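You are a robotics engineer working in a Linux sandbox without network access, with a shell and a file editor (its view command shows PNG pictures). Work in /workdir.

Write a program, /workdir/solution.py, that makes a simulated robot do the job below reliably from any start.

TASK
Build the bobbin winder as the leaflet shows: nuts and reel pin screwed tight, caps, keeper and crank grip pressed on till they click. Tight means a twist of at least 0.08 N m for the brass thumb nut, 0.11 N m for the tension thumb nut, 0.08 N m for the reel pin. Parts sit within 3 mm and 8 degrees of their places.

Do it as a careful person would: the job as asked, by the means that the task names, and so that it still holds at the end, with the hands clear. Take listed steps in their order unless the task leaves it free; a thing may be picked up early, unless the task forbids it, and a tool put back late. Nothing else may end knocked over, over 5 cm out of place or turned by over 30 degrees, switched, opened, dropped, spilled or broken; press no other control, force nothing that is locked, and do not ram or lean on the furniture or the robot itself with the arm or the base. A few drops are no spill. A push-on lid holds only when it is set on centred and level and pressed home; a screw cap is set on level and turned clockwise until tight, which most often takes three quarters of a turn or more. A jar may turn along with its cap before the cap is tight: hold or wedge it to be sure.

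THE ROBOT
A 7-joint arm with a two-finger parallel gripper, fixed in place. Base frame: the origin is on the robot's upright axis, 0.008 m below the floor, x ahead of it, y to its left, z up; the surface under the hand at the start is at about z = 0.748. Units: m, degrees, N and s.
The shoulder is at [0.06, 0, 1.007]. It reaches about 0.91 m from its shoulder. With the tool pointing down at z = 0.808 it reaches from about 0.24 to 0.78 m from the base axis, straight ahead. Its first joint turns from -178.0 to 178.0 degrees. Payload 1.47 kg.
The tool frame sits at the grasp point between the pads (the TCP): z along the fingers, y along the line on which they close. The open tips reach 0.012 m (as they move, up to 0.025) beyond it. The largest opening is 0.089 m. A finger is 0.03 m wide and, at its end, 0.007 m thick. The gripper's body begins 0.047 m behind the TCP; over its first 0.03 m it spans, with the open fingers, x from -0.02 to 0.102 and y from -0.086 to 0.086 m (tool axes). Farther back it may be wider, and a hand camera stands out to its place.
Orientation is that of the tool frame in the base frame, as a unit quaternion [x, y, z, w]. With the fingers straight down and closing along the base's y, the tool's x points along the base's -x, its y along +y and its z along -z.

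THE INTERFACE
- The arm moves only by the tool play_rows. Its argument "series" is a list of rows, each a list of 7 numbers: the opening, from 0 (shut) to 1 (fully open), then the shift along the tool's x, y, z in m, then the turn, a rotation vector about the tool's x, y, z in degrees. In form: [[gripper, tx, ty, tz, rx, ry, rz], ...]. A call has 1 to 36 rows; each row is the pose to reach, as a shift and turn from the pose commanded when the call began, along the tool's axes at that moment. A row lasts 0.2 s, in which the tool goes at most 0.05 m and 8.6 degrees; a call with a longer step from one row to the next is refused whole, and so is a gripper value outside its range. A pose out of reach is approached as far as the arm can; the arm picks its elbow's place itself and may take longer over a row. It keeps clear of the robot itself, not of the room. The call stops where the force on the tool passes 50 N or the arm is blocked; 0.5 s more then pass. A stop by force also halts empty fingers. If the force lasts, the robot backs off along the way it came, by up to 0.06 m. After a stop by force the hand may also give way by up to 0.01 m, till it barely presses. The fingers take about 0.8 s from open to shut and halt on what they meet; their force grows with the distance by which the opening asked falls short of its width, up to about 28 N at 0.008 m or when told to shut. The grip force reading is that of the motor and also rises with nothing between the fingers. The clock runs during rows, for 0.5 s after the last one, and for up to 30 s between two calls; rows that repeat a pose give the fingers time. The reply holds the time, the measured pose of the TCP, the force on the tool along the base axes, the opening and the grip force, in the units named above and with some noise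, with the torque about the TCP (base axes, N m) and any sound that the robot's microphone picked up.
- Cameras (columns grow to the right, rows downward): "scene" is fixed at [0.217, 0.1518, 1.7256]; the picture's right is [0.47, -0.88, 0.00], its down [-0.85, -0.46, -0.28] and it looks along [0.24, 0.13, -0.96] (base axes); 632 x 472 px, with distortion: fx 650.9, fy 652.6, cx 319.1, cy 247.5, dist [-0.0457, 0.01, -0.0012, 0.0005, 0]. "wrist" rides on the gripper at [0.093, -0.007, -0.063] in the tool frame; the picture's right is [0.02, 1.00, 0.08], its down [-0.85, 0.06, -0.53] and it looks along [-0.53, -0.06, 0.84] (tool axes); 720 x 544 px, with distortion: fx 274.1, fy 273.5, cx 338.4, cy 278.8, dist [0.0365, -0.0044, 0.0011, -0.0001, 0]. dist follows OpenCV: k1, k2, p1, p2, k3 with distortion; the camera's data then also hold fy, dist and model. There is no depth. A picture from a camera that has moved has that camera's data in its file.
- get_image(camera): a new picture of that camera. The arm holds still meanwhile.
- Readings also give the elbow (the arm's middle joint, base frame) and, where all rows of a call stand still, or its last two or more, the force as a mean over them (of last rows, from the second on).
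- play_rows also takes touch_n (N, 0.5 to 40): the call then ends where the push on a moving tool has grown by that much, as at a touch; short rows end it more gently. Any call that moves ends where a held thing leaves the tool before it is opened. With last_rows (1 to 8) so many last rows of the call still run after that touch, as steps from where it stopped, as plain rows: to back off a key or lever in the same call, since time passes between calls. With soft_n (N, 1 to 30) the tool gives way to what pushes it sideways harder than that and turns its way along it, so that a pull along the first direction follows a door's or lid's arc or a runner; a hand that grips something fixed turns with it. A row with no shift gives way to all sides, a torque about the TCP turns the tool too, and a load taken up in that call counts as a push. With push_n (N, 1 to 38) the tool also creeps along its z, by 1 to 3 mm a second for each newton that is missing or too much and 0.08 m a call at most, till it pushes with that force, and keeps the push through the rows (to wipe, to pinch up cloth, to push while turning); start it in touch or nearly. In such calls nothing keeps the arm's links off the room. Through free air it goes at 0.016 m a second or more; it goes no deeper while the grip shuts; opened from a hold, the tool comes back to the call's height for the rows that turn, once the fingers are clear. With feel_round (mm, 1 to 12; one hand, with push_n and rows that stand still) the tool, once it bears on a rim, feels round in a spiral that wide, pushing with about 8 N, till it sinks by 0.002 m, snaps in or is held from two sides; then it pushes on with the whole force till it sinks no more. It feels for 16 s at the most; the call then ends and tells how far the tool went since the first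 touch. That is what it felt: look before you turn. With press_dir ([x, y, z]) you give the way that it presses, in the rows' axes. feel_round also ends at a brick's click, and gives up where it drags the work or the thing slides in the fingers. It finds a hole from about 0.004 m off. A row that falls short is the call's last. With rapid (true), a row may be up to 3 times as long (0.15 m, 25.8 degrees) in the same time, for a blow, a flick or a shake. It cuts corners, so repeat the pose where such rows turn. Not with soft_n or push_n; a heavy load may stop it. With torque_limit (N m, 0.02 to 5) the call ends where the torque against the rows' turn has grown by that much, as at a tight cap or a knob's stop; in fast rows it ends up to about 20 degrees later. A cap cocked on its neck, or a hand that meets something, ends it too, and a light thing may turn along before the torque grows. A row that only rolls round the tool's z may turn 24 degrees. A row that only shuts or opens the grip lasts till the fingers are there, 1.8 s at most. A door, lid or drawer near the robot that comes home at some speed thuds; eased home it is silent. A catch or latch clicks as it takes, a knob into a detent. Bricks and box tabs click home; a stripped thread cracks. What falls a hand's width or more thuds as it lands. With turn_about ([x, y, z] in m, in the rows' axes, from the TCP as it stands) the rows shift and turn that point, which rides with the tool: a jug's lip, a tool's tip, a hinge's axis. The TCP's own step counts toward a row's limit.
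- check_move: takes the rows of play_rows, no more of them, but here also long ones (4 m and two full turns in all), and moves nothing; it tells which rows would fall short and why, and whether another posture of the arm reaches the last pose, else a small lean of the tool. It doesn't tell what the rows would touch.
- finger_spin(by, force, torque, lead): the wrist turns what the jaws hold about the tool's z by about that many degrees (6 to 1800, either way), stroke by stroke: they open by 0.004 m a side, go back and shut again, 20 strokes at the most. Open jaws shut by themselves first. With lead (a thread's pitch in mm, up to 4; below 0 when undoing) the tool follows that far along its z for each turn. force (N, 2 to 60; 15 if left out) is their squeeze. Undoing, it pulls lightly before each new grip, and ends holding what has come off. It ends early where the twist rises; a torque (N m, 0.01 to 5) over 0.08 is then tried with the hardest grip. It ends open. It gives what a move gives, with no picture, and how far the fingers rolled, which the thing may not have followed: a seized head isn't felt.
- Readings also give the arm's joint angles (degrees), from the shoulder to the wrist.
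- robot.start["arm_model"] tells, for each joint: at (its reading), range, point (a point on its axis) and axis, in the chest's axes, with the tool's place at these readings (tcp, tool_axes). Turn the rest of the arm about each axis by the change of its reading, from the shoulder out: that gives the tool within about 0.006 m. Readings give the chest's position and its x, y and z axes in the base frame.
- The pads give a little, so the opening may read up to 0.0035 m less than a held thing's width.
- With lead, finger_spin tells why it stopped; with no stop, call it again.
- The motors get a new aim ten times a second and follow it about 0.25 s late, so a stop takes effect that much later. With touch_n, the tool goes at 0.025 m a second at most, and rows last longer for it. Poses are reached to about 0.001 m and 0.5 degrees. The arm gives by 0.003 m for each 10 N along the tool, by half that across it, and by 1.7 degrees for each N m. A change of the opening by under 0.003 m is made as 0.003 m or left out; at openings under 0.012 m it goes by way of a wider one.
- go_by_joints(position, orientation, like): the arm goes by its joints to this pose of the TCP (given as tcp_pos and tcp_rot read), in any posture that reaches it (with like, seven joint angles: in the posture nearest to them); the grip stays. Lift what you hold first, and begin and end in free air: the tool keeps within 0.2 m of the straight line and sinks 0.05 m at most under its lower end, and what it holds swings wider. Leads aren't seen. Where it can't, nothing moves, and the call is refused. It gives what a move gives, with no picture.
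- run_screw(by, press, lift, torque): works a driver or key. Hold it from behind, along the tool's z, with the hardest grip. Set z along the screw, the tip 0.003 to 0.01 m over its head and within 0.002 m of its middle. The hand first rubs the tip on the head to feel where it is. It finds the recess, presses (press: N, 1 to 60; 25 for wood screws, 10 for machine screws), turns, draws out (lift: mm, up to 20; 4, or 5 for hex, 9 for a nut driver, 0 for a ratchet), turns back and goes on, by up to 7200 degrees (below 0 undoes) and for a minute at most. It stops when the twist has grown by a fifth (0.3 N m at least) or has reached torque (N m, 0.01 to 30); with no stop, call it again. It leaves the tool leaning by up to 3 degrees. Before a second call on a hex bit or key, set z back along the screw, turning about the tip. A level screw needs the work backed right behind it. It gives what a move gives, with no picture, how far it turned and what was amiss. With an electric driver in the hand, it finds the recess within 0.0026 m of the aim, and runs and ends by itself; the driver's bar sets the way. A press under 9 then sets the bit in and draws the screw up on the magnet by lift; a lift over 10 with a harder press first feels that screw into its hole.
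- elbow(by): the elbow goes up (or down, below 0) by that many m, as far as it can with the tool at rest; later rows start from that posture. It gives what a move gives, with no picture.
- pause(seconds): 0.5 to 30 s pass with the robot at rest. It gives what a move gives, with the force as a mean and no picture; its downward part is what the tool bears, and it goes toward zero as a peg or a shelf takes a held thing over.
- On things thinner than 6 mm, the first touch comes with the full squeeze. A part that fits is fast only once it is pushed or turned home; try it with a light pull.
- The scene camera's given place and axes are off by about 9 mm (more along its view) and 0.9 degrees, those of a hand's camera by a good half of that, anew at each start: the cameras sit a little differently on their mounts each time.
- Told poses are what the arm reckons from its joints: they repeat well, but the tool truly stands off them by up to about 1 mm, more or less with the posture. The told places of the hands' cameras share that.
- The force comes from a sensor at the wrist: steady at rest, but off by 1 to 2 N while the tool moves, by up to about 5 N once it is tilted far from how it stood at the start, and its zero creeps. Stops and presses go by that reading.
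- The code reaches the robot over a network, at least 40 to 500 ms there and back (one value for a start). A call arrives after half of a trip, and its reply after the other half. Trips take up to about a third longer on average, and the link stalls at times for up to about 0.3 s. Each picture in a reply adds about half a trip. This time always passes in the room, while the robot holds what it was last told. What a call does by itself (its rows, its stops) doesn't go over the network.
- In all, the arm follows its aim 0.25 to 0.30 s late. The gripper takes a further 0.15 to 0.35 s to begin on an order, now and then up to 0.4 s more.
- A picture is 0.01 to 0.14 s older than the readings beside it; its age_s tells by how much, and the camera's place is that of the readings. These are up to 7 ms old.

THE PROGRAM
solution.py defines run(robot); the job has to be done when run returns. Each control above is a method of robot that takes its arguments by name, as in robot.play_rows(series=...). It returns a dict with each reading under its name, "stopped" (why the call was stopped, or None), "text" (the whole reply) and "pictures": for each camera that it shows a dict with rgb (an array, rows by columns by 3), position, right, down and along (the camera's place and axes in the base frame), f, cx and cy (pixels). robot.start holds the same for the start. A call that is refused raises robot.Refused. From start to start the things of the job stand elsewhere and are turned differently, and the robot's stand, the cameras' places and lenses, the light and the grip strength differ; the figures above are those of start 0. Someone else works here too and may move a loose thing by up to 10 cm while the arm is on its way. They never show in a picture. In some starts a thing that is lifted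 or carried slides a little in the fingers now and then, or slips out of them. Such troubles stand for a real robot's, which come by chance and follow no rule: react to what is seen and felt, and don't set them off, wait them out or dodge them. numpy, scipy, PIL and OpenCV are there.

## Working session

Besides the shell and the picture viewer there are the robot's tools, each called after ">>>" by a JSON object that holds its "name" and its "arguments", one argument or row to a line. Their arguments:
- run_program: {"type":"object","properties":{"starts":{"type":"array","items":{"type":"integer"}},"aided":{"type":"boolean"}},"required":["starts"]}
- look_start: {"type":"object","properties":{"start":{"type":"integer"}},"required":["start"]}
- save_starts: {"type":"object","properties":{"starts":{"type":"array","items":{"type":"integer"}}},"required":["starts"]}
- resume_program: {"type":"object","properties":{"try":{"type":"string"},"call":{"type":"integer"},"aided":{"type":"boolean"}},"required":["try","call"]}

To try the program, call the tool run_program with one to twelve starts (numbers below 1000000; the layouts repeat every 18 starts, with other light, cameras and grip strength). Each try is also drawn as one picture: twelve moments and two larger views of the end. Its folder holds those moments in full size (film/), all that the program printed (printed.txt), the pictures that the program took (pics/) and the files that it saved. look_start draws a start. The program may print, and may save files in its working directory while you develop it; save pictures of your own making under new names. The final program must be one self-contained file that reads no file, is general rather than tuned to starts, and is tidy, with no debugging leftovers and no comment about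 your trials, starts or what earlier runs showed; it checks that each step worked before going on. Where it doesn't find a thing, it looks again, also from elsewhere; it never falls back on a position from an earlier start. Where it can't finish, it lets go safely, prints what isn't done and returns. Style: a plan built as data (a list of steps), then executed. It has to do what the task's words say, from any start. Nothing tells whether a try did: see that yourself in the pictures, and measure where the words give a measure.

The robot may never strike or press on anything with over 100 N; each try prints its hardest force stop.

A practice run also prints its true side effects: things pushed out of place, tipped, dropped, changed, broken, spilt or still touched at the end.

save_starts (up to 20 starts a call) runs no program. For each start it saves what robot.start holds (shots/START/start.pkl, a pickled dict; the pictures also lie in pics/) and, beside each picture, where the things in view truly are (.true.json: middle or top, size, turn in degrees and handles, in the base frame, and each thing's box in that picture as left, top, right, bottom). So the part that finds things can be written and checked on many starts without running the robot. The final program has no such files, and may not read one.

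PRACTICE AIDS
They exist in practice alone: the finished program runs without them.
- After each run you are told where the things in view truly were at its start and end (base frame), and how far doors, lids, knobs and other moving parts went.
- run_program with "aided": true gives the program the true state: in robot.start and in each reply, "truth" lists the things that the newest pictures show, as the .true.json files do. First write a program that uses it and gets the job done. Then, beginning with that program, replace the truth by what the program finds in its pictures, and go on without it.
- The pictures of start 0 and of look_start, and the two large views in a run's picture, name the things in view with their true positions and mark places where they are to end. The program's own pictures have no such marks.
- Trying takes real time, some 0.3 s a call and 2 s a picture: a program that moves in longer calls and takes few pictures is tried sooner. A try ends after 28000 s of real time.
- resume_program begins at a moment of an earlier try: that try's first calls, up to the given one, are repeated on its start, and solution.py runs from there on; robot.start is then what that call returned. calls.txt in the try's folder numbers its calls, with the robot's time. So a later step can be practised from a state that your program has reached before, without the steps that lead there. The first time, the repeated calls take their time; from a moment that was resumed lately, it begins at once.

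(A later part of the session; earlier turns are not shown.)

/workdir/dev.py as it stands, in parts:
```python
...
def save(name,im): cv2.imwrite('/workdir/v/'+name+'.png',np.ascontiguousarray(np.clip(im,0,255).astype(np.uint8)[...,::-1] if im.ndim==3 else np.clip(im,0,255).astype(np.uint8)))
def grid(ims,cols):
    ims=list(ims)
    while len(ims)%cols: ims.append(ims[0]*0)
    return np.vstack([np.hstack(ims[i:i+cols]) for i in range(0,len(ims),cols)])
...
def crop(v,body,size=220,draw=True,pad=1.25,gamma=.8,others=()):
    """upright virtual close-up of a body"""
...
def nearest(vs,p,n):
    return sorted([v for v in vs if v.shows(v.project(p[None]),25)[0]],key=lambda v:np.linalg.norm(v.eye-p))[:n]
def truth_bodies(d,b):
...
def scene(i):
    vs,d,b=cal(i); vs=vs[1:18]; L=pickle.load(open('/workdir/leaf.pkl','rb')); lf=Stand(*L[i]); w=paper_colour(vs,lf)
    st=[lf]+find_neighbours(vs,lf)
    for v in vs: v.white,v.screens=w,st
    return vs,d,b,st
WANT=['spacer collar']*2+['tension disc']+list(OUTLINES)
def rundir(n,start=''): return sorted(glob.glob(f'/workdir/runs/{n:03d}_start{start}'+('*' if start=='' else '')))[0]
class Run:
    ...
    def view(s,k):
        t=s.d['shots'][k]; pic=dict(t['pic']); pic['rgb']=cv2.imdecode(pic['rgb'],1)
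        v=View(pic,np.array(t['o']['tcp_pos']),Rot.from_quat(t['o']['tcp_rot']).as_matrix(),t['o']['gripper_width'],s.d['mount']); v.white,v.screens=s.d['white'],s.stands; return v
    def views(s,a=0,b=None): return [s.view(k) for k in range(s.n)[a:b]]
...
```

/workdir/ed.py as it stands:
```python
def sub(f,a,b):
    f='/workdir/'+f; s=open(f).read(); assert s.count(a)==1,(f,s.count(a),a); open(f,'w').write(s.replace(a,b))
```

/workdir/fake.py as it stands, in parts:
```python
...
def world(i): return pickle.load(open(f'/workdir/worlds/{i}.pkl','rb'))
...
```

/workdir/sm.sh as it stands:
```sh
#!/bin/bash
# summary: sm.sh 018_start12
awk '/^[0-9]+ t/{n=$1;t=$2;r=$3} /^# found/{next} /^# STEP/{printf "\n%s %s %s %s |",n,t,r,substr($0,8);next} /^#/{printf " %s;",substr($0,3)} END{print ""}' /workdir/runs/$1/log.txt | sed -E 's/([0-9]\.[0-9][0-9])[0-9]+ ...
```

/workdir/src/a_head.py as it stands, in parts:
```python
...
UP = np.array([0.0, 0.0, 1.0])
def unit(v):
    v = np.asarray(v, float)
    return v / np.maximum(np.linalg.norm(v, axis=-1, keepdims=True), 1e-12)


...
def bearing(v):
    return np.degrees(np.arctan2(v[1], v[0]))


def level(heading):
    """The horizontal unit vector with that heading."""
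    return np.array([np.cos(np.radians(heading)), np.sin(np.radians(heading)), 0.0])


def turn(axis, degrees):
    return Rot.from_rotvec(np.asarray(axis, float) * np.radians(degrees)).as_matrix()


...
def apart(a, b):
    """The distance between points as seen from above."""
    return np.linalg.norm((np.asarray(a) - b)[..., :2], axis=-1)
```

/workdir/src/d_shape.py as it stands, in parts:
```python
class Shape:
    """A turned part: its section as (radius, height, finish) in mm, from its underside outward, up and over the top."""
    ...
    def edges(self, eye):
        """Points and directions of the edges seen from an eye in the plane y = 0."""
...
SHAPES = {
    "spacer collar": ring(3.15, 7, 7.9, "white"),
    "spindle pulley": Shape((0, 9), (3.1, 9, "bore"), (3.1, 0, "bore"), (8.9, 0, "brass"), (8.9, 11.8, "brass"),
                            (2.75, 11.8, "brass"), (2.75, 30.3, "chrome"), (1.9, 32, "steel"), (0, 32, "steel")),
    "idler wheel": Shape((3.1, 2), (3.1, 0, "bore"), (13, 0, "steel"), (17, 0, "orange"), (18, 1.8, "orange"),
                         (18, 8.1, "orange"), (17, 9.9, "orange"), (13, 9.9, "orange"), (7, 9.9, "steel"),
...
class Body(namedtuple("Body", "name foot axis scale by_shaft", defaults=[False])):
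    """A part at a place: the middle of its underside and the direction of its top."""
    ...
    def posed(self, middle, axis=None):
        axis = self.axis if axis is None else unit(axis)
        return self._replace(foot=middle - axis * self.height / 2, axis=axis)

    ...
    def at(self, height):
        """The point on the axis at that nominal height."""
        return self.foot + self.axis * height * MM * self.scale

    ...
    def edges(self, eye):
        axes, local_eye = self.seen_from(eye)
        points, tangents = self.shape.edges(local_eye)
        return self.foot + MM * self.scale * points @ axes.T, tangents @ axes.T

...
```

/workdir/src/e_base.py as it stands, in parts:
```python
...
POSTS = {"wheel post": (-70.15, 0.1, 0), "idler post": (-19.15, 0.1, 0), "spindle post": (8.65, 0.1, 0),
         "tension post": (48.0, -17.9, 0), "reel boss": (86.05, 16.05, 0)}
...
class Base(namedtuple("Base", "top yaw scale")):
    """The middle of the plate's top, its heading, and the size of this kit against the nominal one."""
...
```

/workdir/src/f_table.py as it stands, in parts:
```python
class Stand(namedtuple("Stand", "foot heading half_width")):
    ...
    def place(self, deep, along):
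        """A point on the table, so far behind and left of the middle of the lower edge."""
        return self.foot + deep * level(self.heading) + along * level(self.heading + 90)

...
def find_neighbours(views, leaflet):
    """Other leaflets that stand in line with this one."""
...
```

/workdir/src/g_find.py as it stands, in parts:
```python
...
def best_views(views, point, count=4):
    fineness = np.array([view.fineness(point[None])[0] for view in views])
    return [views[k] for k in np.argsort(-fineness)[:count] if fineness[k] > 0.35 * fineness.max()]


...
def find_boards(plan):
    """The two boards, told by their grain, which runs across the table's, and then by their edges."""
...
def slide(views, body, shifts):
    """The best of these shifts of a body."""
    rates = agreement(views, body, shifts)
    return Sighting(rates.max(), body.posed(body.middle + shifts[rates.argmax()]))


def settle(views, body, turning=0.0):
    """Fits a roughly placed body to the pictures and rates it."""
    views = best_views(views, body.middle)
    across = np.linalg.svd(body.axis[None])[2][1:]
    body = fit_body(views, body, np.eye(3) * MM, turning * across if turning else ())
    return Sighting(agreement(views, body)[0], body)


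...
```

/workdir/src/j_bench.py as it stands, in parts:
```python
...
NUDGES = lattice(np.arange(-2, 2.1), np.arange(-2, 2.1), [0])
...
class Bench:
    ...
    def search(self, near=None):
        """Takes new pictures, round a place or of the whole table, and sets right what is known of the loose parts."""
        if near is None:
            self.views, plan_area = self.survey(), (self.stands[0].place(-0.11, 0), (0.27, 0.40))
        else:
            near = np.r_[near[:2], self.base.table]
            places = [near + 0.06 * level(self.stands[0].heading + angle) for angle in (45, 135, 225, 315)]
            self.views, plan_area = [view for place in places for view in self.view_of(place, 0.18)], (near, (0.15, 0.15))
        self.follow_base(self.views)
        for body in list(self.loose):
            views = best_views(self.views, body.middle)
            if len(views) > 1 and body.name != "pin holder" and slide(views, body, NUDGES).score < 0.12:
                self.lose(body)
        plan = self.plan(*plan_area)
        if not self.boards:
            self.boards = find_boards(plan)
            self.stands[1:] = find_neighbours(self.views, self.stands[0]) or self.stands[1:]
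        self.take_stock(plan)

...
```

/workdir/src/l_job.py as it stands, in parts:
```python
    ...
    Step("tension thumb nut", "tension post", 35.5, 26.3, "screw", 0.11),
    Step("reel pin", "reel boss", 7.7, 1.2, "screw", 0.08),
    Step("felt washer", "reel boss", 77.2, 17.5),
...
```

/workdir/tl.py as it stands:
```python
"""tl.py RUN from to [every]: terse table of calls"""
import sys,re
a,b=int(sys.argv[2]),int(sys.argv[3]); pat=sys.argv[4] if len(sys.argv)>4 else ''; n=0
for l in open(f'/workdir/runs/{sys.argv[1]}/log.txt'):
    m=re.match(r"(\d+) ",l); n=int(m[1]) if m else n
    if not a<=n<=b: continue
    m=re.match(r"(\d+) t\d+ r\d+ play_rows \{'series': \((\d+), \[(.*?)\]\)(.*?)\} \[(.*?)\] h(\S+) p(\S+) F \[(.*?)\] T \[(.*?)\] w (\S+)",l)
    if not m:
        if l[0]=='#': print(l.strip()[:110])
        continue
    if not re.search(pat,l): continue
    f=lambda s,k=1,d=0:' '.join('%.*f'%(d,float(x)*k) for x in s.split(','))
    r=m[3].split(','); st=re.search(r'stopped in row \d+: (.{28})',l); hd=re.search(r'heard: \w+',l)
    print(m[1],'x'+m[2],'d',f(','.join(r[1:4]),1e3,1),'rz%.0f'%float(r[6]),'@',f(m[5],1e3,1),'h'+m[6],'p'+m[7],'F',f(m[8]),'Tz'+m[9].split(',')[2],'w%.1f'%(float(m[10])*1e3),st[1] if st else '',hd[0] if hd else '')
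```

View /workdir/v/a.png

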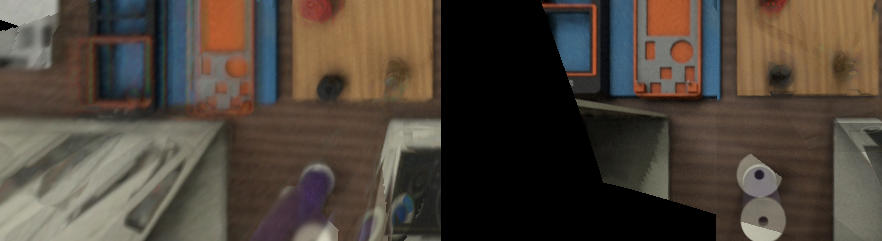

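```bash
cd /workdir && cat > t43.py <<'E'
from dev import *
ds=sorted(glob.glob('runs/02[0-3]_start*/shots.pkl'),key=lambda s:int(s.split('start')[1].split('/')[0])%18)
for f in ds:
    n,st=f[5:8],f.split('start')[1].split('/')[0]
    try: r=Run(int(n),st); lf=r.stands[0]
    except Exception: continue
    vs=r.views(0,21); loc=lambda p:np.round((p-lf.foot)@turn(UP,lf.heading)*1e3)
    out=[]
    for tag,views in(('calib',vs[:7]),('survey',vs[7:21])):
        for v in views: v.screens=[] if tag=='calib' else [lf]+nb
        nb=find_neighbours(views,lf)
        out.append([(int(loc(s.foot)[0]),int(loc(s.foot)[1]-np.sign(loc(s.foot)[1])*250)) for s in nb])
    print('L%d'%(int(st)%18),st,round(lf.half_width*1e3),*out)
E
python3 t43.py | paste - - | column -t -s$'\t'
```

```text
bash: column: command not found
```

```bash
cd /workdir && python3 t43.py | paste - - 
```

```text
L0 72 210 [(-2, -372)] [(-2, -373)]	L0 54 211 [(-2, -376)] []
L1 73 200 [(-2, -388)] [(-6, -394)]	L1 19 201 [(4, -386)] [(-4, -392)]
L2 56 213 [(-2, -369)] [(-2, -366)]	L2 20 215 [(-4, -370)] [(-4, -366)]
L2 74 215 [(-4, -374)] []	L3 75 202 [(-2, -381)] [(-2, -387)]
L4 58 202 [(2, -394)] [(-8, -384)]	L4 22 201 [(2, -397)] [(-4, -370)]
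L5 23 204 [(0, -380)] [(0, -375)]	L5 77 204 [(-2, -378)] [(-4, -373)]
L5 905 204 [(0, -382)] [(0, -375)]	L6 78 202 [(0, -385)] [(2, -381)]
L6 24 201 [(0, -385)] [(-4, -418)]	L7 25 215 [(-10, -380)] [(-14, -420)]
L7 61 215 [(-10, -380)] []	L8 62 215 [(2, -358)] []
L9 27 215 [(-2, -372)] [(-4, -379)]	L9 81 214 [(0, -374)] []
L10 64 203 [(2, -381)] []	L11 83 203 [(2, -444)] []
L11 29 204 [(0, -386)] []	L13 67 211 [(0, -373)] [(-20, -331)]
L13 85 213 [(0, -378)] [(-20, -325)]	L14 32 208 [(2, -374)] [(0, -385)]
L14 86 209 [(-2, -378)] [(-4, -400)]	L15 33 211 [(0, -373)] []
L15 87 213 [(-2, -377)] []	L16 70 214 [(0, -357)] [(-6, -354)]
L17 89 212 [(2, -379)] []	
```

```bash
cd /workdir && python3 - <<'E'
from ed import sub
sub('src/j_bench.py','''        if not self.boards:
            self.boards = find_boards(plan)
            self.stands[1:] = find_neighbours(self.views, self.stands[0]) or self.stands[1:]
''','''        self.boards = self.boards or find_boards(plan)
''')
E
./sm.sh 023_start72 | tail -1 | cut -c1-700; n=$(./sm.sh 023_start72 | tail -1 | cut -d' ' -f1); python3 tl.py 023_start72 $n $((n+42))
```

```text
629 t1389 r1796 reel pin | take [0. 0. 33.36] [-230. 0.]; seen .40 [-.7 .11]; inhand [0 0]; left 3.83; pull 25 3.5 3.44; TROUBLE the arm stopped short (stopped in row 1: the force on the tool passed its limit at 52 N (the readings are from after the stop); the commanded pose is now the measured one); onpost .72 1.5; TROUBLE the reel pin was not found; TROUBLE the reel pin was not found; TROUBLE the reel pin was not found; TROUBLE the hand can't get at the reel pin; TROUBLE the reel pin was not found;
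629 x3 d 0.0 0.1 -26.8 rz0 @ 498.6 248.0 843.5 h-150 p-0 F 0 -0 -0 Tz 0.01 w29.4  
# onpost 0.72 -0.5
# STEP reel pin
631 x2 d 0.0 0.0 0.0 rz0 @ 498.7 247.9 843.4 h-150 p-0 F 0 -0 -0 Tz 0.01 w26.9  
632 x14 d 134.9 94.3 -29.3 rz80 @ 663.2 234.5 873.4 h-230 p0 F 0 -1 -0 Tz 0.01 w26.9  
# take reel pin 0 [] hold [ 0.    0.   33.36] [-230.    0.]
# seen 0.40 [-0.7   0.11]
634 x16 d 0.8 1.7 76.8 rz0 @ 662.5 232.9 796.5 h-230 p-0 F 0 -0 -0 Tz 0.02 w26.9  
635 x3 d -0.5 0.1 9.9 rz0 @ 661.2 232.9 786.6 h-230 p-0 F 0 -0 -0 Tz 0.02 w26.9  
636 x2 d 0.0 0.0 0.0 rz0 @ 661.2 232.9 786.5 h-230 p-0 F 0 0 -0 Tz 0.01 w16.3  
637 x3 d 0.1 -0.1 -25.0 rz0 @ 661.7 232.7 811.5 h-230 p-0 F 0 -0 -1 Tz 0.0 w16.3  
638 x12 d -88.0 71.8 -7.3 rz-66 @ 550.1 254.0 818.3 h-164 p-0 F 1 -1 -1 Tz 0.02 w16.3  
# inhand [0 0]
640 x3 d 0.3 -0.1 8.4 rz-0 @ 550.4 254.0 809.6 h-164 p-0 F 1 -1 -0 Tz 0.01 w16.3  
641 x6 d -0.1 -0.2 15.8 rz-0 @ 550.3 254.3 800.9 h-164 p-0 F 0 0 -0 Tz 0.01 w16.3 the force on the tool change 
# left 3.835503355562302
642 x25 d -0.0 0.0 0.3 rz120 @ 550.2 254.3 800.5 h76 p-0 F -2 -2 5 Tz 0.04 w16.3  
643 x2 d 0.0 -0.0 -5.2 rz0 @ 550.3 254.3 800.5 h76 p-0 F -1 -1 -4 Tz 0.01 w16.3  
# pull 25 3.5 3.4479527006127015
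644 x1 d -0.0 0.0 1.7 rz0 @ 550.3 254.3 800.5 h76 p-0 F -3 -1 -2 Tz 0.0 w16.3  
645 x2 d 0.0 0.0 0.0 rz0 @ 550.3 254.3 800.6 h76 p-0 F 0 -0 -0 Tz 0.02 w21.1  
646 x23 d -0.1 -0.3 0.1 rz-165 @ 551.3 254.9 801.3 h-119 p0 F 0 -1 -0 Tz 0.02 w21.1  
647 x2 d 0.0 0.0 0.0 rz0 @ 550.8 255.3 801.3 h-119 p0 F -2 0 0 Tz 0.02 w16.3  
648 x21 d -0.0 -0.4 0.5 rz165 @ 549.9 253.3 800.6 h76 p-0 F -1 -5 1 Tz 0.03 w16.3  
649 x2 d 0.0 0.0 0.0 rz0 @ 549.9 253.4 800.6 h76 p-0 F 0 -1 -0 Tz 0.02 w21.1  
650 x23 d -1.1 -0.5 0.6 rz-165 @ 551.3 255.6 800.0 h-119 p-0 F 0 0 -0 Tz 0.01 w21.1  
651 x2 d 0.0 0.0 0.0 rz0 @ 551.0 255.6 800.1 h-119 p-0 F -1 0 0 Tz 0.02 w16.3  
652 x21 d -0.0 0.0 0.5 rz165 @ 549.9 253.0 799.4 h76 p-1 F -4 -6 2 Tz 0.04 w16.3  
653 x2 d 0.0 0.0 0.0 rz0 @ 549.9 253.0 799.4 h76 p-1 F 0 -0 -0 Tz 0.02 w21.1  
654 x23 d -1.5 -0.4 -0.1 rz-165 @ 551.7 257.5 799.9 h-119 p-0 F 0 -0 0 Tz 0.01 w21.1  
655 x1 d -3.3 0.6 0.4 rz1 @ 551.0 254.1 799.8 h-119 p-0 F 0 -0 -0 Tz 0.0 w21.1  
656 x2 d 0.0 0.0 0.0 rz0 @ 550.3 254.6 799.6 h-119 p0 F -2 0 0 Tz 0.01 w16.3  
657 x21 d -0.0 -0.5 0.5 rz165 @ 550.1 254.1 799.1 h76 p-0 F -2 -1 1 Tz 0.03 w16.3  
658 x2 d 0.0 0.0 0.0 rz0 @ 551.0 254.2 799.1 h76 p0 F 0 0 0 Tz 0.0 w20.8  
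659 x23 d -0.0 0.4 0.1 rz-165 @ 550.2 254.4 799.4 h-119 p-0 F 3 -0 2 Tz 0.03 w21.1  
660 x2 d 0.0 0.0 0.0 rz0 @ 550.2 254.5 799.4 h-119 p0 F 1 -1 2 Tz 0.0 w16.3  
661 x21 d 0.0 0.0 0.5 rz165 @ 549.9 254.4 798.9 h76 p-0 F 1 -0 3 Tz 0.03 w16.3  
662 x2 d 0.0 0.0 0.0 rz0 @ 549.8 254.4 798.9 h76 p-0 F 1 -0 3 Tz 0.01 w21.1  
664 x23 d -0.1 -0.8 0.3 rz-165 @ 550.5 254.2 799.4 h-119 p0 F 1 -0 3 Tz 0.01 w21.1  
665 x2 d 0.0 0.0 0.0 rz0 @ 550.1 254.4 799.3 h-119 p0 F 0 -1 3 Tz 0.02 w16.3  
666 x21 d 0.0 0.0 0.5 rz165 @ 550.2 254.6 798.8 h76 p0 F -2 -1 5 Tz 0.02 w16.3  
667 x2 d 0.0 0.0 0.0 rz0 @ 550.1 254.6 798.9 h76 p0 F 1 -1 0 Tz 0.01 w21.1  
669 x23 d 0.2 -0.5 0.8 rz-165 @ 551.1 254.9 799.3 h-119 p-0 F -3 -0 5 Tz 0.01 w21.1  
670 x2 d 0.0 0.0 0.0 rz0 @ 550.6 255.2 799.2 h-119 p-0 F -3 -1 6 Tz 0.0 w16.3  
671 x21 d -0.0 -0.0 0.5 rz165 @ 550.0 253.4 798.8 h76 p-1 F -5 -3 6 Tz 0.03 w16.3  
```

```bash
cd /workdir && ./sm.sh 023_start78 | grep 'reel pin' | cut -c1-400; n=$(./sm.sh 023_start78 | grep 'reel pin' | cut -d' ' -f1); python3 tl.py 023_start78 $((n+3)) $((n+70)) | cut -c1-130
```

```text
501 t1060 r1477 reel pin | take [0. 0. 33.31] [-170. 0.]; seen .54 [-1.05 .49]; inhand [0 0]; left 5.09; pull 25 2.2 4.61; tight .17 4; total 2062.31; onpost .89 -.5;
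504 x10 d 124.6 100.3 -30.4 rz33 @ 675.0 259.5 856.1 h-170 p0 F 1 0 -0 Tz 0.01 w25.9  
# take reel pin 0 [] hold [ 0.    0.   33.31] [-170.    0.]
# seen 0.54 [-1.05  0.49]
506 x16 d -0.9 -0.7 75.6 rz-0 @ 673.9 259.5 781.2 h-170 p-0 F 1 0 -0 Tz 0.02 w25.9  
507 x3 d -0.4 -0.6 10.7 rz-0 @ 673.5 259.9 770.6 h-170 p-0 F 1 -0 -0 Tz 0.01 w25.9  
508 x2 d 0.0 0.0 0.0 rz0 @ 673.5 260.2 770.7 h-170 p0 F 1 0 -0 Tz 0.01 w16.3  
509 x3 d -0.1 -0.0 -25.0 rz0 @ 673.2 259.8 795.5 h-170 p0 F 0 -0 -1 Tz 0.01 w16.3  
510 x7 d -107.1 -1.2 -6.0 rz-14 @ 567.7 242.4 801.5 h-157 p-1 F 1 0 -0 Tz 0.02 w16.3  
# inhand [0 0]
512 x2 d -1.2 -0.5 7.8 rz0 @ 566.6 241.9 793.2 h-157 p-0 F 1 -0 -0 Tz 0.01 w16.3  
513 x6 d 0.0 -0.6 15.4 rz0 @ 566.7 242.6 786.1 h-157 p-0 F 1 -0 0 Tz 0.01 w16.3 the force on the tool change 
# left 5.095687108236349
514 x25 d -0.0 -0.0 0.3 rz120 @ 567.4 242.9 785.6 h84 p0 F 0 -1 5 Tz 0.04 w16.3  
515 x2 d -0.0 0.0 -4.8 rz0 @ 567.4 242.9 785.6 h84 p0 F 4 0 -2 Tz 0.0 w16.3  
# pull 25 2.2 4.610161299301163
516 x1 d 0.0 -0.0 1.1 rz0 @ 567.4 242.8 785.6 h84 p0 F 3 0 -0 Tz 0.0 w16.3  
517 x2 d 0.0 0.0 0.0 rz0 @ 566.8 242.7 786.0 h84 p-0 F 1 0 -0 Tz 0.02 w21.1  
519 x23 d 0.4 0.1 0.5 rz-165 @ 566.9 242.3 785.6 h-111 p0 F 1 0 -0 Tz 0.01 w21.1  
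520 x2 d 0.0 0.0 0.0 rz0 @ 567.1 242.4 785.8 h-112 p-0 F 1 -0 0 Tz 0.01 w16.3  
521 x21 d -0.0 -0.0 0.5 rz165 @ 567.2 242.8 785.0 h83 p0 F 4 2 -0 Tz 0.03 w16.3  
522 x2 d 0.0 0.0 0.0 rz0 @ 567.2 242.8 784.9 h83 p0 F 1 0 -0 Tz 0.02 w21.1  
524 x23 d 0.5 0.6 0.0 rz-165 @ 565.5 241.7 784.7 h-112 p0 F 0 0 0 Tz 0.01 w21.1  
525 x2 d 0.0 0.0 0.0 rz0 @ 566.5 241.2 784.6 h-112 p0 F 3 -0 0 Tz 0.0 w16.0  
526 x21 d 0.1 0.5 0.5 rz165 @ 567.2 244.3 784.1 h83 p0 F 2 4 -1 Tz 0.03 w16.0  
527 x2 d 0.0 0.0 0.0 rz0 @ 567.2 244.2 784.1 h83 p0 F 1 -0 -0 Tz 0.01 w21.1  
529 x23 d 1.9 0.5 -0.4 rz-165 @ 565.1 240.0 784.2 h-112 p0 F 1 -0 -0 Tz 0.02 w21.1  
530 x1 d 2.8 0.4 -0.3 rz0 @ 567.0 242.4 784.7 h-112 p-0 F 0 -0 0 Tz 0.02 w21.1  
531 x2 d 0.0 0.0 0.0 rz0 @ 567.1 242.4 784.7 h-112 p-0 F 1 -0 0 Tz 0.02 w16.3  
532 x21 d -0.0 0.0 0.5 rz165 @ 566.9 242.9 784.0 h83 p0 F 2 2 -0 Tz 0.03 w16.3  
533 x2 d 0.0 0.0 0.0 rz0 @ 567.0 242.0 784.4 h83 p-0 F 0 0 -0 Tz 0.02 w20.8  
535 x23 d -0.4 0.5 0.2 rz-165 @ 566.6 242.5 783.9 h-112 p-0 F 0 -0 -0 Tz 0.02 w20.8  
536 x2 d 0.0 0.0 0.0 rz0 @ 567.1 242.4 784.0 h-112 p-0 F 2 -1 -0 Tz 0.02 w16.3  
537 x21 d -0.0 -0.0 0.5 rz165 @ 567.0 242.7 783.4 h83 p-0 F 4 -0 0 Tz 0.03 w16.3  
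538 x2 d 0.0 0.0 0.0 rz0 @ 566.0 243.2 783.5 h83 p-0 F 0 0 -0 Tz 0.02 w20.8  
540 x23 d 0.6 -0.4 0.1 rz-165 @ 566.6 242.5 783.7 h-112 p0 F 1 0 -0 Tz 0.01 w21.1  
541 x2 d 0.0 0.0 0.0 rz0 @ 567.0 242.4 783.8 h-112 p0 F 2 -0 -0 Tz 0.02 w16.0  
542 x21 d 0.0 -0.0 0.5 rz165 @ 567.1 242.9 783.4 h83 p0 F 2 2 -0 Tz 0.04 w16.0  
543 x2 d 0.0 0.0 0.0 rz0 @ 567.0 242.1 783.0 h83 p0 F 0 0 -0 Tz 0.02 w21.1  
545 x23 d -0.2 0.5 -0.1 rz-165 @ 566.9 242.3 783.2 h-112 p0 F 1 0 -0 Tz 0.02 w21.1  
546 x2 d 0.0 0.0 0.0 rz0 @ 567.0 242.3 783.3 h-112 p0 F 2 -0 -0 Tz 0.01 w16.3  
547 x21 d 0.0 0.0 0.5 rz165 @ 566.8 242.9 782.8 h83 p-0 F 3 2 -0 Tz 0.03 w16.3  
548 x2 d 0.0 0.0 0.0 rz0 @ 566.1 242.8 782.5 h83 p0 F 1 0 -0 Tz 0.01 w20.8  
550 x23 d 0.3 -0.5 -0.0 rz-165 @ 566.5 242.2 782.5 h-112 p0 F 1 0 -0 Tz 0.02 w20.8  
551 x2 d 0.0 0.0 0.0 rz0 @ 566.8 242.1 782.8 h-112 p0 F 2 -0 -0 Tz 0.01 w16.3  
552 x21 d 0.0 -0.0 0.5 rz165 @ 567.2 243.4 782.0 h83 p1 F 2 3 -0 Tz 0.04 w16.3  
553 x2 d 0.0 0.0 0.0 rz0 @ 566.9 242.0 782.1 h83 p0 F 0 0 -0 Tz 0.02 w20.8  
555 x23 d -0.4 0.4 -0.2 rz-165 @ 566.3 242.6 782.8 h-112 p0 F 0 0 -0 Tz 0.01 w20.8  
556 x2 d 0.0 0.0 0.0 rz0 @ 566.8 242.4 782.8 h-112 p0 F 2 -0 -0 Tz 0.02 w16.0  
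557 x21 d 0.0 -0.0 0.5 rz165 @ 567.0 242.9 782.1 h83 p0 F 3 -0 -0 Tz 0.03 w16.0  
558 x2 d 0.0 0.0 0.0 rz0 @ 566.4 243.0 782.1 h83 p0 F 0 0 -0 Tz 0.02 w21.1  
560 x23 d 0.6 -0.2 0.3 rz-165 @ 566.1 242.1 781.4 h-112 p0 F 1 0 -0 Tz 0.01 w21.1  
561 x2 d 0.0 0.0 0.0 rz0 @ 566.5 241.9 781.5 h-112 p0 F 2 -0 -0 Tz 0.01 w16.3  
562 x21 d 0.0 -0.0 0.5 rz165 @ 567.4 243.4 781.1 h83 p0 F 2 3 -0 Tz 0.03 w16.3  
563 x2 d 0.0 0.0 0.0 rz0 @ 566.2 242.1 781.6 h83 p0 F 1 0 -0 Tz 0.01 w20.8  
565 x23 d -0.4 -0.4 0.3 rz-165 @ 566.9 242.5 781.1 h-112 p-0 F 0 0 -0 Tz 0.02 w20.8  
566 x2 d 0.0 0.0 0.0 rz0 @ 566.9 242.5 781.1 h-112 p-0 F 0 0 -0 Tz 0.02 w16.3  
567 x21 d -0.0 -0.0 0.5 rz165 @ 567.1 242.8 780.5 h83 p-0 F 2 3 -0 Tz 0.01 w16.3  
568 x2 d 0.0 0.0 0.0 rz0 @ 567.2 241.9 780.0 h83 p-0 F 1 0 -0 Tz 0.01 w21.1  
570 x23 d -0.3 0.7 -0.7 rz-165 @ 566.0 242.7 780.9 h-112 p0 F 1 0 -0 Tz 0.02 w21.1  
571 x2 d 0.0 0.0 0.0 rz0 @ 566.9 242.5 781.2 h-112 p0 F 3 -0 -0 Tz 0.0 w16.0  
```

```bash
cd /workdir; python3 - <<'E'
from fake import *
print([round(Base(*world(i)['base']).scale,3) for i in range(18)])
r=Run(23,905)
last={}
for k,s in enumerate(r.d['shots']):
    for t in s['truth'] or []:
        if t['name'] in('tension spring',):
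            c=np.round(np.array(t['centre'])*1e3)
            key=(t['name'],*np.round(c/4))
            if key not in last: last[key]=1; print(k,s['n'],t); T=t; K=k
c=np.array(T['centre']); b=Body('tension spring',c,UP,r.base.scale).posed(c)
vs=nearest(r.views(K,K+60),c,10)
save('a',grid([crop(v,b,170,False,1.8) for v in vs],5))
E
```

```text
[np.float64(1.029), np.float64(1.024), np.float64(0.978), np.float64(1.017), np.float64(0.965), np.float64(0.934), np.float64(1.017), np.float64(1.039), np.float64(1.025), np.float64(0.941), np.float64(0.946), np.float64(1.019), np.float64(0.941), np.float64(1.023), np.float64(1.041), np.float64(0.981), np.float64(0.941), np.float64(1.016)]
0 2 {'name': 'tension spring', 'centre': [0.744, 0.051, 0.748], 'size': [0.012, 0.012, 0.011], 'yaw': 72.0, 'tilt': 0, 'foot_top_z': [0.742, 0.753]}
95 514 {'name': 'tension spring', 'centre': [0.552, 0.047, 0.742], 'size': [0.012, 0.012, 0.011], 'yaw': 148.0, 'tilt': 90, 'foot_top_z': [0.734, 0.749]}
```

View /workdir/v/a.png

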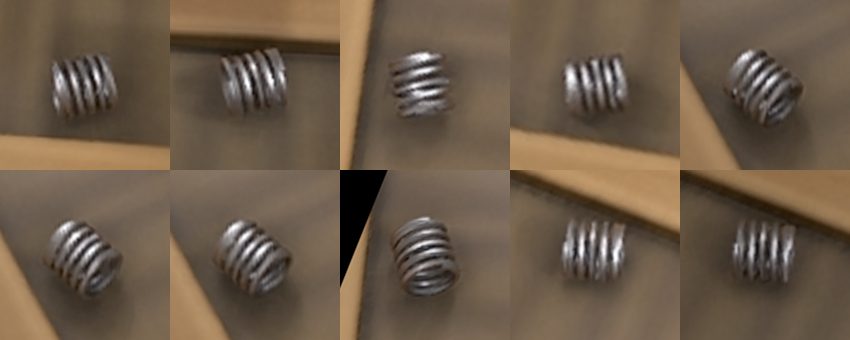

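```bash
cd /workdir && sed -n 268,310p src/g_find.py; sed -n 1,112p src/c_view.py
```

```text
    changes = [0.0]
    for view in best_views(views, grip.middle):
        arc = np.array([level(angle) for angle in range(-50, 51, 10)]) @ grip.seen_from(view.eye)[0].T * grip.radius
        below, above = (np.log(view.from_above(grip.at(height) + arc)[0] + 10) for height in (14.3, 17.7))
        changes.append(np.linalg.norm(above - below, axis=1).mean())
    return np.mean(changes)


def hole_end_first(views, cap):
    """Turns a cap round unless its foot is the end with the hole."""
    lying_grip = cap.name == "crank grip" and 45 < cap.tilt < 135
    return max(cap, cap.flipped(), key=lambda way: signs_of_hole(views, way) + (lying_grip and signs_of_seam(views, way)))


def spot_upright(plan, name, scale, count):
    radius, height, finish = OUTLINES[name][0]
    supports = scale * np.array((0, BOARD) + HOLDERS.get(name, ()))
    tries = []
    for place in plan.peaks(scale * radius, scale * height + np.r_[supports, scale * PLATE[2]], finish)[:count]:
        ground = (plan.ground(place) - place[2]) / MM
        shifts = lattice(np.arange(-4.5, 4.6, 1.5), np.arange(-4.5, 4.6, 1.5), [ground] if ground > 2 * BOARD else supports)
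        tries.append(slide(best_views(plan.views, place), Body(name, place, UP, scale), shifts))
    return [settle(plan.views, body) for score, body in tries if score > 0.1]


def spot_fallen(plan, name, scale, places, tilts):
    """Looks at these places for a part that lies or leans."""
    height = OUTLINES[name][1][1]
    corners, sightings = SHAPES[name].corners - [0, height], []
    for place in places:
        views, tries = best_views(plan.views, place, 3), []
        grounds = (plan.ground(place + lattice((-8, 8), (-8, 8), [0])) - place[2]) / MM
        shifts = lattice(np.arange(-9, 9.1, 1.5), np.arange(-3, 3.1, 1.5), np.unique(np.linspace(min(grounds), max(grounds), 3)))
        for tilt, yaw in itertools.product(np.radians(tilts), range(0, 360, 5 if name == "reel pin" else 20)):
            if yaw == 0 or np.sin(tilt) > 0.05:
                axis = np.cos(tilt) * UP + np.sin(tilt) * level(yaw)
                rest = (corners @ [np.sin(tilt), -np.cos(tilt)]).max()
                body = Body(name, place + scale * MM * (rest * UP - height * axis), axis, scale)
                tries.append(slide(views, body, shifts @ turn(UP, yaw).T))
        tries.sort(key=lambda sighting: -sighting.score)
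        sightings += [settle(plan.views, body, 0.1 * (body.tilt < 179)) for _, body in tries[:4]]
    return [Sighting(score * (0.4 + 0.6 * ramp(abs(plan.gap_under(body)), 3.5 * MM, 2 * MM)), body) for score, body in sightings]



def slopes_of(colours):
    """Products of an image's gradients: xx, xy and yy."""
    x, y = (cv2.Sobel(np.sqrt(colours + 10), -1, *order, scale=1 / 8) for order in ((1, 0), (0, 1)))
    return np.dstack([(x * x).sum(2), (x * y).sum(2), (y * y).sum(2)])


class View:
    """A picture with its camera, whose told place is corrected by the mount's error (a shift and a rotation vector)."""

    def __init__(self, picture, tcp, tool, width, mount=np.zeros(6)):
        self.rgb = np.asarray(picture["rgb"], np.uint8)
        self.focal = np.array([picture["f"], picture.get("fy", picture["f"])])
        self.centre = np.array([picture["cx"], picture["cy"]])
        self.dist = np.array(picture.get("dist", np.zeros(5)), float)
        self.told_eye = np.array(picture["position"], float)
        self.told_axes = Rot.from_matrix(np.column_stack([picture[k] for k in ("right", "down", "along")])).as_matrix()
        self.tcp, self.tool, self.width = tcp, tool, width
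        self.correct(mount)
        self.clear = self.beside_fingers()
        self.white, self.shade, self.screens = np.full(3, 160.0), 1.0, []

    @cached_property
    def packed_slopes(self):
        return np.round(256 * slopes_of(cv2.GaussianBlur(np.float32(self.rgb), (0, 0), 0.7))).astype(np.int16)

    def slopes(self, points):
        return self.sample(self.project(points), self.packed_slopes) / 256

    def correct(self, mount):
        self.eye = self.told_eye + self.tool @ mount[:3]
        self.axes = self.told_axes @ Rot.from_rotvec(mount[3:6]).as_matrix()

    def project(self, points):
        """Pixels of points; those behind the camera or far to its side land well outside the picture."""
        local = (np.asarray(points) - self.eye) @ self.axes
        depth = np.maximum(local[..., 2], 1e-6)
        x, y = local[..., 0] / depth, local[..., 1] / depth
        k1, k2, p1, p2, k3 = self.dist
        r2 = x * x + y * y
        sane = r2 < 3.2
        x, y, r2 = np.where(sane, x, 0.0), np.where(sane, y, 0.0), np.where(sane, r2, 0.0)
        gain = 1 + r2 * (k1 + r2 * (k2 + r2 * k3))
        bent = np.stack([x * gain + 2 * p1 * x * y + p2 * (r2 + 2 * x * x),
                         y * gain + p1 * (r2 + 2 * y * y) + 2 * p2 * x * y], -1)
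        return np.where(sane[..., None], bent * self.focal + self.centre, -5000.0)

    def rays(self, pixels):
        K = np.array([[self.focal[0], 0, self.centre[0]], [0, self.focal[1], self.centre[1]], [0, 0, 1]])
        flat = cv2.undistortPointsIter(np.reshape(pixels, (-1, 1, 2)).astype(float), K, self.dist, None, None,
                                       (cv2.TERM_CRITERIA_COUNT, 20, 0))[:, 0]
        return unit(np.column_stack([flat, np.ones(len(flat))])) @ self.axes.T

    def on_level(self, pixels, z):
        rays = self.rays(pixels)
        return self.eye + rays * ((z - self.eye[2]) / np.minimum(rays[:, 2], -1e-3))[:, None]

    def inside(self, pixels, border=2):
        rows, columns = self.rgb.shape[:2]
        return (pixels >= border).all(-1) & (pixels[..., 0] < columns - 1 - border) & (pixels[..., 1] < rows - 1 - border)

    def sample(self, pixels, image=None):
        image = self.rgb if image is None else image
        flat = np.reshape(pixels, (-1, 2)).astype(np.float32)
        count = len(flat)
        grid = np.resize(flat, (count // 512 + 1, 512, 2)) if count else np.zeros((1, 1, 2), np.float32)
        values = cv2.remap(image, grid, None, cv2.INTER_LINEAR, borderMode=cv2.BORDER_REPLICATE).astype(np.float32)
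        return values.reshape((-1,) + image.shape[2:])[:count].reshape(np.shape(pixels)[:-1] + image.shape[2:])

    def beside_fingers(self):
        """A mask of the pixels that the fingers don't hide."""
        mask = np.full(self.rgb.shape[:2], 255, np.uint8)
        lattice = np.array(list(itertools.product(np.linspace(0, 1, 7), repeat=3)))
        for low, high in finger_boxes(self.width):
            pixels = self.project(self.tcp + (low + lattice * (high - low)) @ self.tool.T)
            pixels = pixels[pixels[:, 0] > -4000]
            if len(pixels) > 2:
                cv2.fillConvexPoly(mask, cv2.convexHull(pixels.round().astype(np.int32)), 0)
        return mask

    def shows(self, pixels, border=2):
        return self.inside(pixels, border) & (self.sample(pixels, self.clear) == 255)

    def from_above(self, points):
        """The colours at these points, and which of them are in view."""
        pixels = self.project(points)
        return self.sample(pixels), self.shows(pixels)

    def sees(self, points, border=2):
        seen = self.shows(self.project(points), border)
        for screen in self.screens:
            seen &= ~screen.hides(self.eye, points)
        return seen

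    def past(self, bodies):
        """This view, with what these bodies hide left out."""
        view = copy.copy(self)
        view.screens = self.screens + bodies
        return view

    def fineness(self, points):
        """Pixels to the mm at these points, or 0 where they are hidden."""
        offset = points - self.eye
        distance = np.linalg.norm(offset, axis=-1)
        return self.sees(points, 20) * self.focal[0] * MM / distance * np.sqrt(np.abs(offset[..., 2]) / distance)

    def across(self, points, tangents):
        """Pixels of points on a line, and the picture's directions across that line."""
        pixels = self.project(points)
        along = unit(self.project(points + 1e-4 * tangents) - pixels)
        return pixels, np.column_stack([along[:, 1], -along[:, 0]])
```

```bash
cd /workdir && cat t12.py | cut -c1-220; cat all.sh; cat t39.py | cut -c1-220; cat > t44.py <<'E'
from dev import *
def coil(bore,radius,height,turns,fin=("steel","chrome")):
    p=height/turns
    ribs=[row for k in range(turns) for row in ((bore+.3,k*p,fin[1]),(radius,(k+.15)*p,fin[1]),(radius,(k+.85)*p,fin[0]))]
    return Shape((bore,2),(bore,0,"bore"),(radius,0,"steel"),*ribs[2:-1],(radius,height,fin[0]),(bore,height,"steel"),(bore,2,"bore"))
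r=Run(23,905); c=np.array([.552,.047,r.base.table+.0059]); vs=r.views(95,103)
M={'ring':SHAPES['tension spring'],'coil':coil(4.8,6.3,11.8,5),'grey':coil(4.8,6.3,11.8,5,("grey","chrome"))}
for tag,sh in M.items():
    SHAPES['tension spring']=sh
    out=sorted([(slide(best_views(vs,c,3),Body('tension spring',c,UP,r.base.scale).posed(c,level(y)),NUDGES).score,y) for y in range(0,180,10)])[::-1]
    s=settle(vs,Body('tension spring',c,UP,r.base.scale).posed(c,level(out[0][1])),.1)
    print(tag,np.round(out[:4],2).tolist(),round(s.score,2),round(bearing(s.body.axis)),round(s.body.tilt),(s.body.middle-c)*1e3)
res={t:[] for t in M}
for i in range(18):
    vs,d,b,st=scene(i)
    B=[x for x,_ in truth_bodies(d,b) if x.name=='tension spring']
    if not B: continue
    for tag,sh in M.items():
        SHAPES['tension spring']=sh; s=settle(vs,slide(best_views(vs,B[0].middle),B[0],NUDGES).body); res[tag].append((s.score,apart(s.body.foot,B[0].foot)*1e3))
for t in M: print(t,np.array(res[t]).T)
E
python3 t44.py
```

```text
from dev import *
from collections import Counter
for i in map(int,sys.argv[1:]):
    t0=time.time(); vs,d,b,st=scene(i); lf=st[0]; t1=time.time()
    plan=Plan(vs,lf.foot-.11*level(lf.heading),lf.heading,(.27,.36),lambda p:(b.beyond(p)>.002)&np.all([s.distance(p)>.002 for s in st],0))
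    S=[s for n in OUTLINES for s in spot_upright(plan,n,b.scale,14)]; t2=time.time()
    F=share_out(S,[w for w in WANT if w!='crank grip'])
    G=spot_fallen(plan,'crank grip',b.scale,6,[90],[f.body for f in F]); t3=time.time()
    S+=G; F=share_out(S,WANT)
    T=truth_bodies(d,b)
    print('==',i,'gap',[round(-(s.foot-lf.foot)@level(lf.heading+90)-s.half_width-lf.half_width,3) for s in st[1:]],'t',np.round(np.diff([t0,t1,t2,t3])),list((Counter(WANT)-Counter(f.body.name for f in F)).elements()))
    for s in F:
        B=s.body; e=[(B.middle-t.middle)*1e3 for t,_ in T if t.name==B.name]; e=min(e,key=np.linalg.norm) if e else None
        oth=max([o.score for o in S if o.body.name==B.name and all(apart(o.body.middle,f.body.middle)>f.body.radius+.004 for f in F)],default=0)
        riv=max([(round(o.score,2),o.body.name) for o in S if o.body.name!=B.name and apart(o.body.middle,B.middle)<.008],default=(0,''))
        bad=e is not None and np.linalg.norm(e)>2.5
        if len(sys.argv)==2 or bad or s.score<.3 or oth>.75*s.score or riv[0]>.92*s.score: print('%-18s %.2f other %.2f rival %.2f %-16s z %.1f tilt %.0f'%(B.name,s.score,oth,*riv,(B.foot[2]-b.table)*1e3,B.tilt),e,'BAD'*
    pickle.dump([(s.score,tuple(s.body)) for s in F],open(f'/tmp/found{i}.pkl','wb'))
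#!/bin/bash
export OMP_NUM_THREADS=1 OPENBLAS_NUM_THREADS=1
python3 $1 0 1 2 3 4 5 6 7 8 > /tmp/o1 2>&1 & python3 $1 9 10 11 12 13 14 15 16 17 > /tmp/o2 2>&1; wait; cat /tmp/o1 /tmp/o2 | cut -c1-${W:-220} | head -${H:-60}
"""replay first take_stock with the logged close looks: t39.py RUN START"""
from dev import *
r=Run(int(sys.argv[1]),int(sys.argv[2])); w=r.d['states'][0]; b=Bench(None); b.base,b.stands=Base(*w['base']),[Stand(*x) for x in w['stands']]
k1=sum(x['n']<=w['n'] for x in r.d['shots']); b.views=r.views(7,21); rest=r.views(21,k1); b.boards=[Board(*x) for x in w['boards']]
def vr(place,d,hs):
    got=[v for v in rest[:2] if np.linalg.norm(v.eye-place)<.3]; del rest[:len(got)]; print('look',place*1e3,len(got)); return got
b.views_round=vr; _s=b.sightings
def sg(plan,names,count):
    S=_s(plan,names,count); G=sorted([s for s in S if s.body.name=='crank grip'],key=lambda s:-s.score)
    if G: print('  ',[(round(float(s),2),np.round(B.middle*1e3).tolist(),round(B.tilt),round(float(plan.relief(B)),2)) for s,B in G[:2]])
    return S
b.sightings=sg; b.missing=[s.part for s in STEPS]+['pin holder']; b.take_stock(b.plan(b.on_table(-.11,0),(.27,.4))); print(b.missing)
c=np.array(next(t for x in r.d['shots'] for t in x['truth'] if t['name']=='crank grip')['centre'])
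save('a',grid([crop(v,Body('crank grip',c,UP,1).posed(c),200,draw=False,pad=2.2) for v in best_views(b.views,c)],4))
ring [[0.16, 60.0], [0.16, 140.0], [0.15, 150.0], [0.14, 50.0]] 0.15 55 90 [-0.01 -0.07 -0.32]
coil [[0.17, 50.0], [0.17, 70.0], [0.16, 60.0], [0.13, 40.0]] 0.2 51 91 [ 0.01 -0.05 -0.52]
grey [[0.21, 50.0], [0.19, 70.0], [0.18, 60.0], [0.16, 40.0]] 0.24 51 91 [ 0.01 -0.05 -0.52]
ring [[0.51 0.41 0.54 0.59 0.61 0.17 0.41 0.6  0.42 0.58 0.64 0.57 0.39 0.48 0.34 0.53 0.38 0.69]
 [0.69 0.63 0.73 1.16 1.5  0.23 0.83 0.64 1.91 0.62 0.68 0.9  0.35 2.   0.33 1.04 1.4  0.72]]
coil [[0.38 0.31 0.45 0.49 0.6  0.09 0.36 0.52 0.34 0.49 0.59 0.53 0.29 0.36 0.21 0.48 0.26 0.72]
 [0.12 0.74 0.87 1.07 1.65 0.14 0.41 0.56 2.22 0.73 0.66 0.87 0.56 2.07 0.02 1.07 1.27 1.02]]
grey [[0.41 0.34 0.49 0.52 0.65 0.11 0.39 0.57 0.37 0.53 0.64 0.57 0.34 0.4  0.24 0.53 0.29 0.76]
 [0.12 0.74 0.87 1.07 1.65 0.14 0.41 0.56 2.22 0.73 0.66 0.87 0.56 1.8  0.02 1.07 1.27 1.02]]
```

```bash
cd /workdir && python3 - <<'E'
from dev import *
r=Run(23,72); S=r.d['shots']; w=r.d['states'][15]
pin=[Body(*t) for t in w['loose'] if t[0]=='reel pin'][0]; b=Base(*w['base']); print(pin.foot*1e3,b.table,b.scale,b.top)
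ks=[k for k,s in enumerate(S) if s['n']>630][:6]; print([(k,S[k]['n']) for k in ks])
seat=Body('reel pin',b.place(POSTS['reel boss']+1.2*UP),UP,b.scale)
vs=nearest(r.views(7,24),pin.middle,2)
low=lambda B:Body('spacer collar',B.at(4),UP,1)
ims=[crop(v,low(pin),280,True,2.2,others=[pin]) for v in vs+[r.view(ks[0])]]+[crop(r.view(k),low(seat),280,True,2.2,others=[seat]) for k in ks[1:4]]
import dev
def crop2(v,B):
    L=low(B); im=crop(v,L,280,False,2.2); m=L.middle; f=unit(m-v.eye); rr=unit(np.cross(f,UP+1e-3*v.axes[:,1])); d=np.cross(f,rr); h=np.hypot(L.radius,L.height/2)*2.2+.002
    p,_=B.edges(v.eye); q=p-v.eye; q=v.eye+q*((m-v.eye)@f/(q@f))[:,None]-m
    for x,y in zip(q@rr,q@d): cv2.circle(im,(int((x/h+1)*140),int((y/h+1)*140)),1,(0,255,0),-1)
    return im
save('a',grid([crop2(v,pin) for v in vs+[r.view(ks[0])]]+[crop2(r.view(k),seat) for k in ks[1:4]],3))
E
python3 tl.py 023_start72 672 760 'rz|-165|-164' | grep -- 'rz-16' | cut -c1-100; grep -h -i "pin" runs/023_start72/printed.txt | head -3
```

```text
[662.52 233.16 753.2 ] 0.7475202108226351 1.0332794316637288 [0.47 0.29 0.76]
[(132, 633), (133, 639), (134, 772), (135, 775), (136, 783), (137, 785)]
674 x23 d -1.1 -0.4 1.3 rz-165 @ 551.3 255.4 799.6 h-119 p-1 F -6 -3 8 Tz 0.01 w21.1  
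680 x23 d -0.6 -0.2 1.9 rz-165 @ 551.3 255.3 799.0 h-119 p-0 F -10 -5 16 Tz -0.01 w21.1  
686 x23 d -1.2 -0.2 1.9 rz-165 @ 551.7 256.0 798.9 h-119 p-0 F -12 -6 23 Tz 0.0 w21.1  
692 x23 d -0.9 0.1 1.9 rz-165 @ 551.4 256.2 798.9 h-119 p-0 F -14 -6 28 Tz -0.01 w21.1  
698 x23 d -1.0 0.3 1.8 rz-165 @ 551.9 256.9 798.8 h-118 p-1 F -14 -5 34 Tz -0.03 w21.1  
704 x23 d -1.2 0.5 1.9 rz-165 @ 551.9 256.4 798.7 h-118 p0 F -6 4 35 Tz 0.01 w21.1  
710 x23 d -1.1 0.3 2.0 rz-165 @ 551.5 256.3 798.8 h-119 p0 F 0 10 38 Tz -0.02 w21.1  
716 x23 d -0.8 0.4 2.1 rz-165 @ 551.8 255.7 798.4 h-118 p-0 F -0 11 44 Tz -0.02 w21.1  
725 x23 d -0.7 0.3 2.1 rz-165 @ 551.9 256.1 799.1 h-104 p-0 F -2 0 7 Tz 0.0 w21.1  
731 x23 d -1.2 0.4 1.9 rz-165 @ 551.2 255.2 799.2 h-105 p0 F 3 6 9 Tz 0.0 w21.1  
737 x23 d -0.9 0.3 2.0 rz-165 @ 551.7 255.4 799.0 h-104 p-0 F 0 4 17 Tz -0.01 w21.1  
743 x23 d -0.7 0.3 2.0 rz-165 @ 551.6 255.3 799.1 h-104 p-0 F 0 3 23 Tz 0.0 w21.1  
749 x23 d -0.7 0.6 2.0 rz-165 @ 551.8 255.2 798.8 h-104 p0 F -0 2 30 Tz -0.02 w21.1  
755 x23 d -0.8 0.4 2.2 rz-165 @ 552.1 255.1 798.8 h-104 p0 F -2 0 36 Tz -0.01 w21.1  
reel pin: the arm stopped short (stopped in row 1: the force on the tool passed its limit at 52 N (the readings are from after the stop); the commanded pose is now the measured one)
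reel pin: the reel pin was not found
reel pin: the reel pin was not found
```

View /workdir/v/a.png

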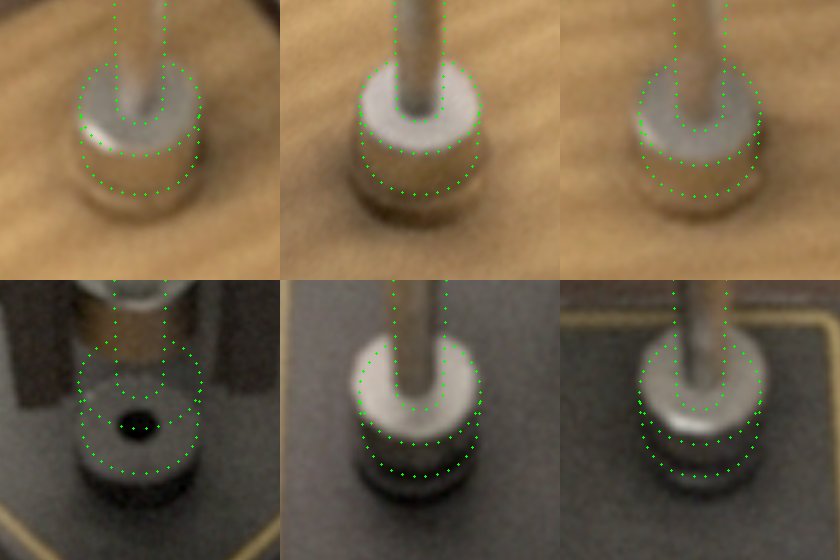

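```bash
cd /workdir && for d in runs/018* runs/02*; do b=$(basename $d); s=${b#*start}; [ -f $d/log.txt ] && ./sm.sh $b | grep 'reel pin |' | sed -E "s/.*left ([-0-9.]+); (pull [-0-9. ]+)?.*total ([0-9]+).*onpost (.*)/L$((s%18)) \1 \2 \3 \4/" | cut -c1-70; done | sort | paste - -; for r in 023_start74 023_start81; do n=$(./sm.sh $r | grep 'reel pin |' | cut -d' ' -f1); python3 tl.py $r $n $((n+80)) 'x' | head -0;  python3 tl.py $r $n $((n+80)) | grep -- 'rz-16' | awk '{printf "%s/%s ",$11,$17} END{print ""}'; done
```

```text
522 t1176 r1660 reel pin | take reel pin .37 [.04 .12 0.] hold [-11.01	560 t1188 r1694 reel pin | take reel pin .40 [.7 -.13 0.] hold [-9. 0.
629 t1389 r1796 reel pin | take [0. 0. 33.36] [-230. 0.]; seen .40 [-.	692 t1648 r2439 reel pin | TROUBLE the reel pin was not found; TROUBLE
L10 7.02 pull 25 8.7 6.92 2037 .87 -.5;	L11 4.63 pull 25 5.10 4.27 2041 .99 1.0;
L13 5.10 pull 25 4.8 4.90 2001 .79 -.5;	L14 5.09 pull 25 6.80 4.45 1626 .75 -1.0;
L15 5.58 pull 25 5.0 5.09 1743 .71 -1.0;	L16 7.04 pull 25 7.10 6.77 2221 1.01 -.5;
L17 6.50 pull 25 5.4 5.95 1937 .75 -.5;	L2 5.91 pull 25 5.7 5.72 2222 .94 .5;
L3 4.67 pull 10 4.2 4.68 1611 .81 .5;	L4 6.17 pull 25 6.9 5.46 2123 .66 -1.0;
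L5 5.20 pull 25 5.0 4.91 1745 1.03 .0;	L5 5.69  1865 1.03 .5;
L6 5.09 pull 25 2.2 4.61 2062 .89 -.5;	L6 5.36  2162 .99 -.5;
L7 8.20 pull 25 5.3 7.91 2419 .81 .0;	L8 4.58 pull 25 8.2 4.20 1856 1.04 1.0;
L9 5.14 pull 25 6.69 4.82 1578 .85 .0;	
789.2/-1 789.0/-1 787.2/-1 788.7/-1 787.8/-0 787.2/-0 786.3/-0 785.9/-0 786.1/-1 785.2/-1 784.7/-0 784.4/-1 783.6/-0 783.6/-0 
795.7/-1 796.0/-1 795.8/-0 794.4/-1 794.4/-1 793.9/-1 793.7/-1 793.3/-1 792.9/-0 792.4/-1 Exception ignored on flushing sys.stdout:
BrokenPipeError: [Errno 32] Broken pipe
Exception ignored on flushing sys.stdout:
BrokenPipeError: [Errno 32] Broken pipe
```

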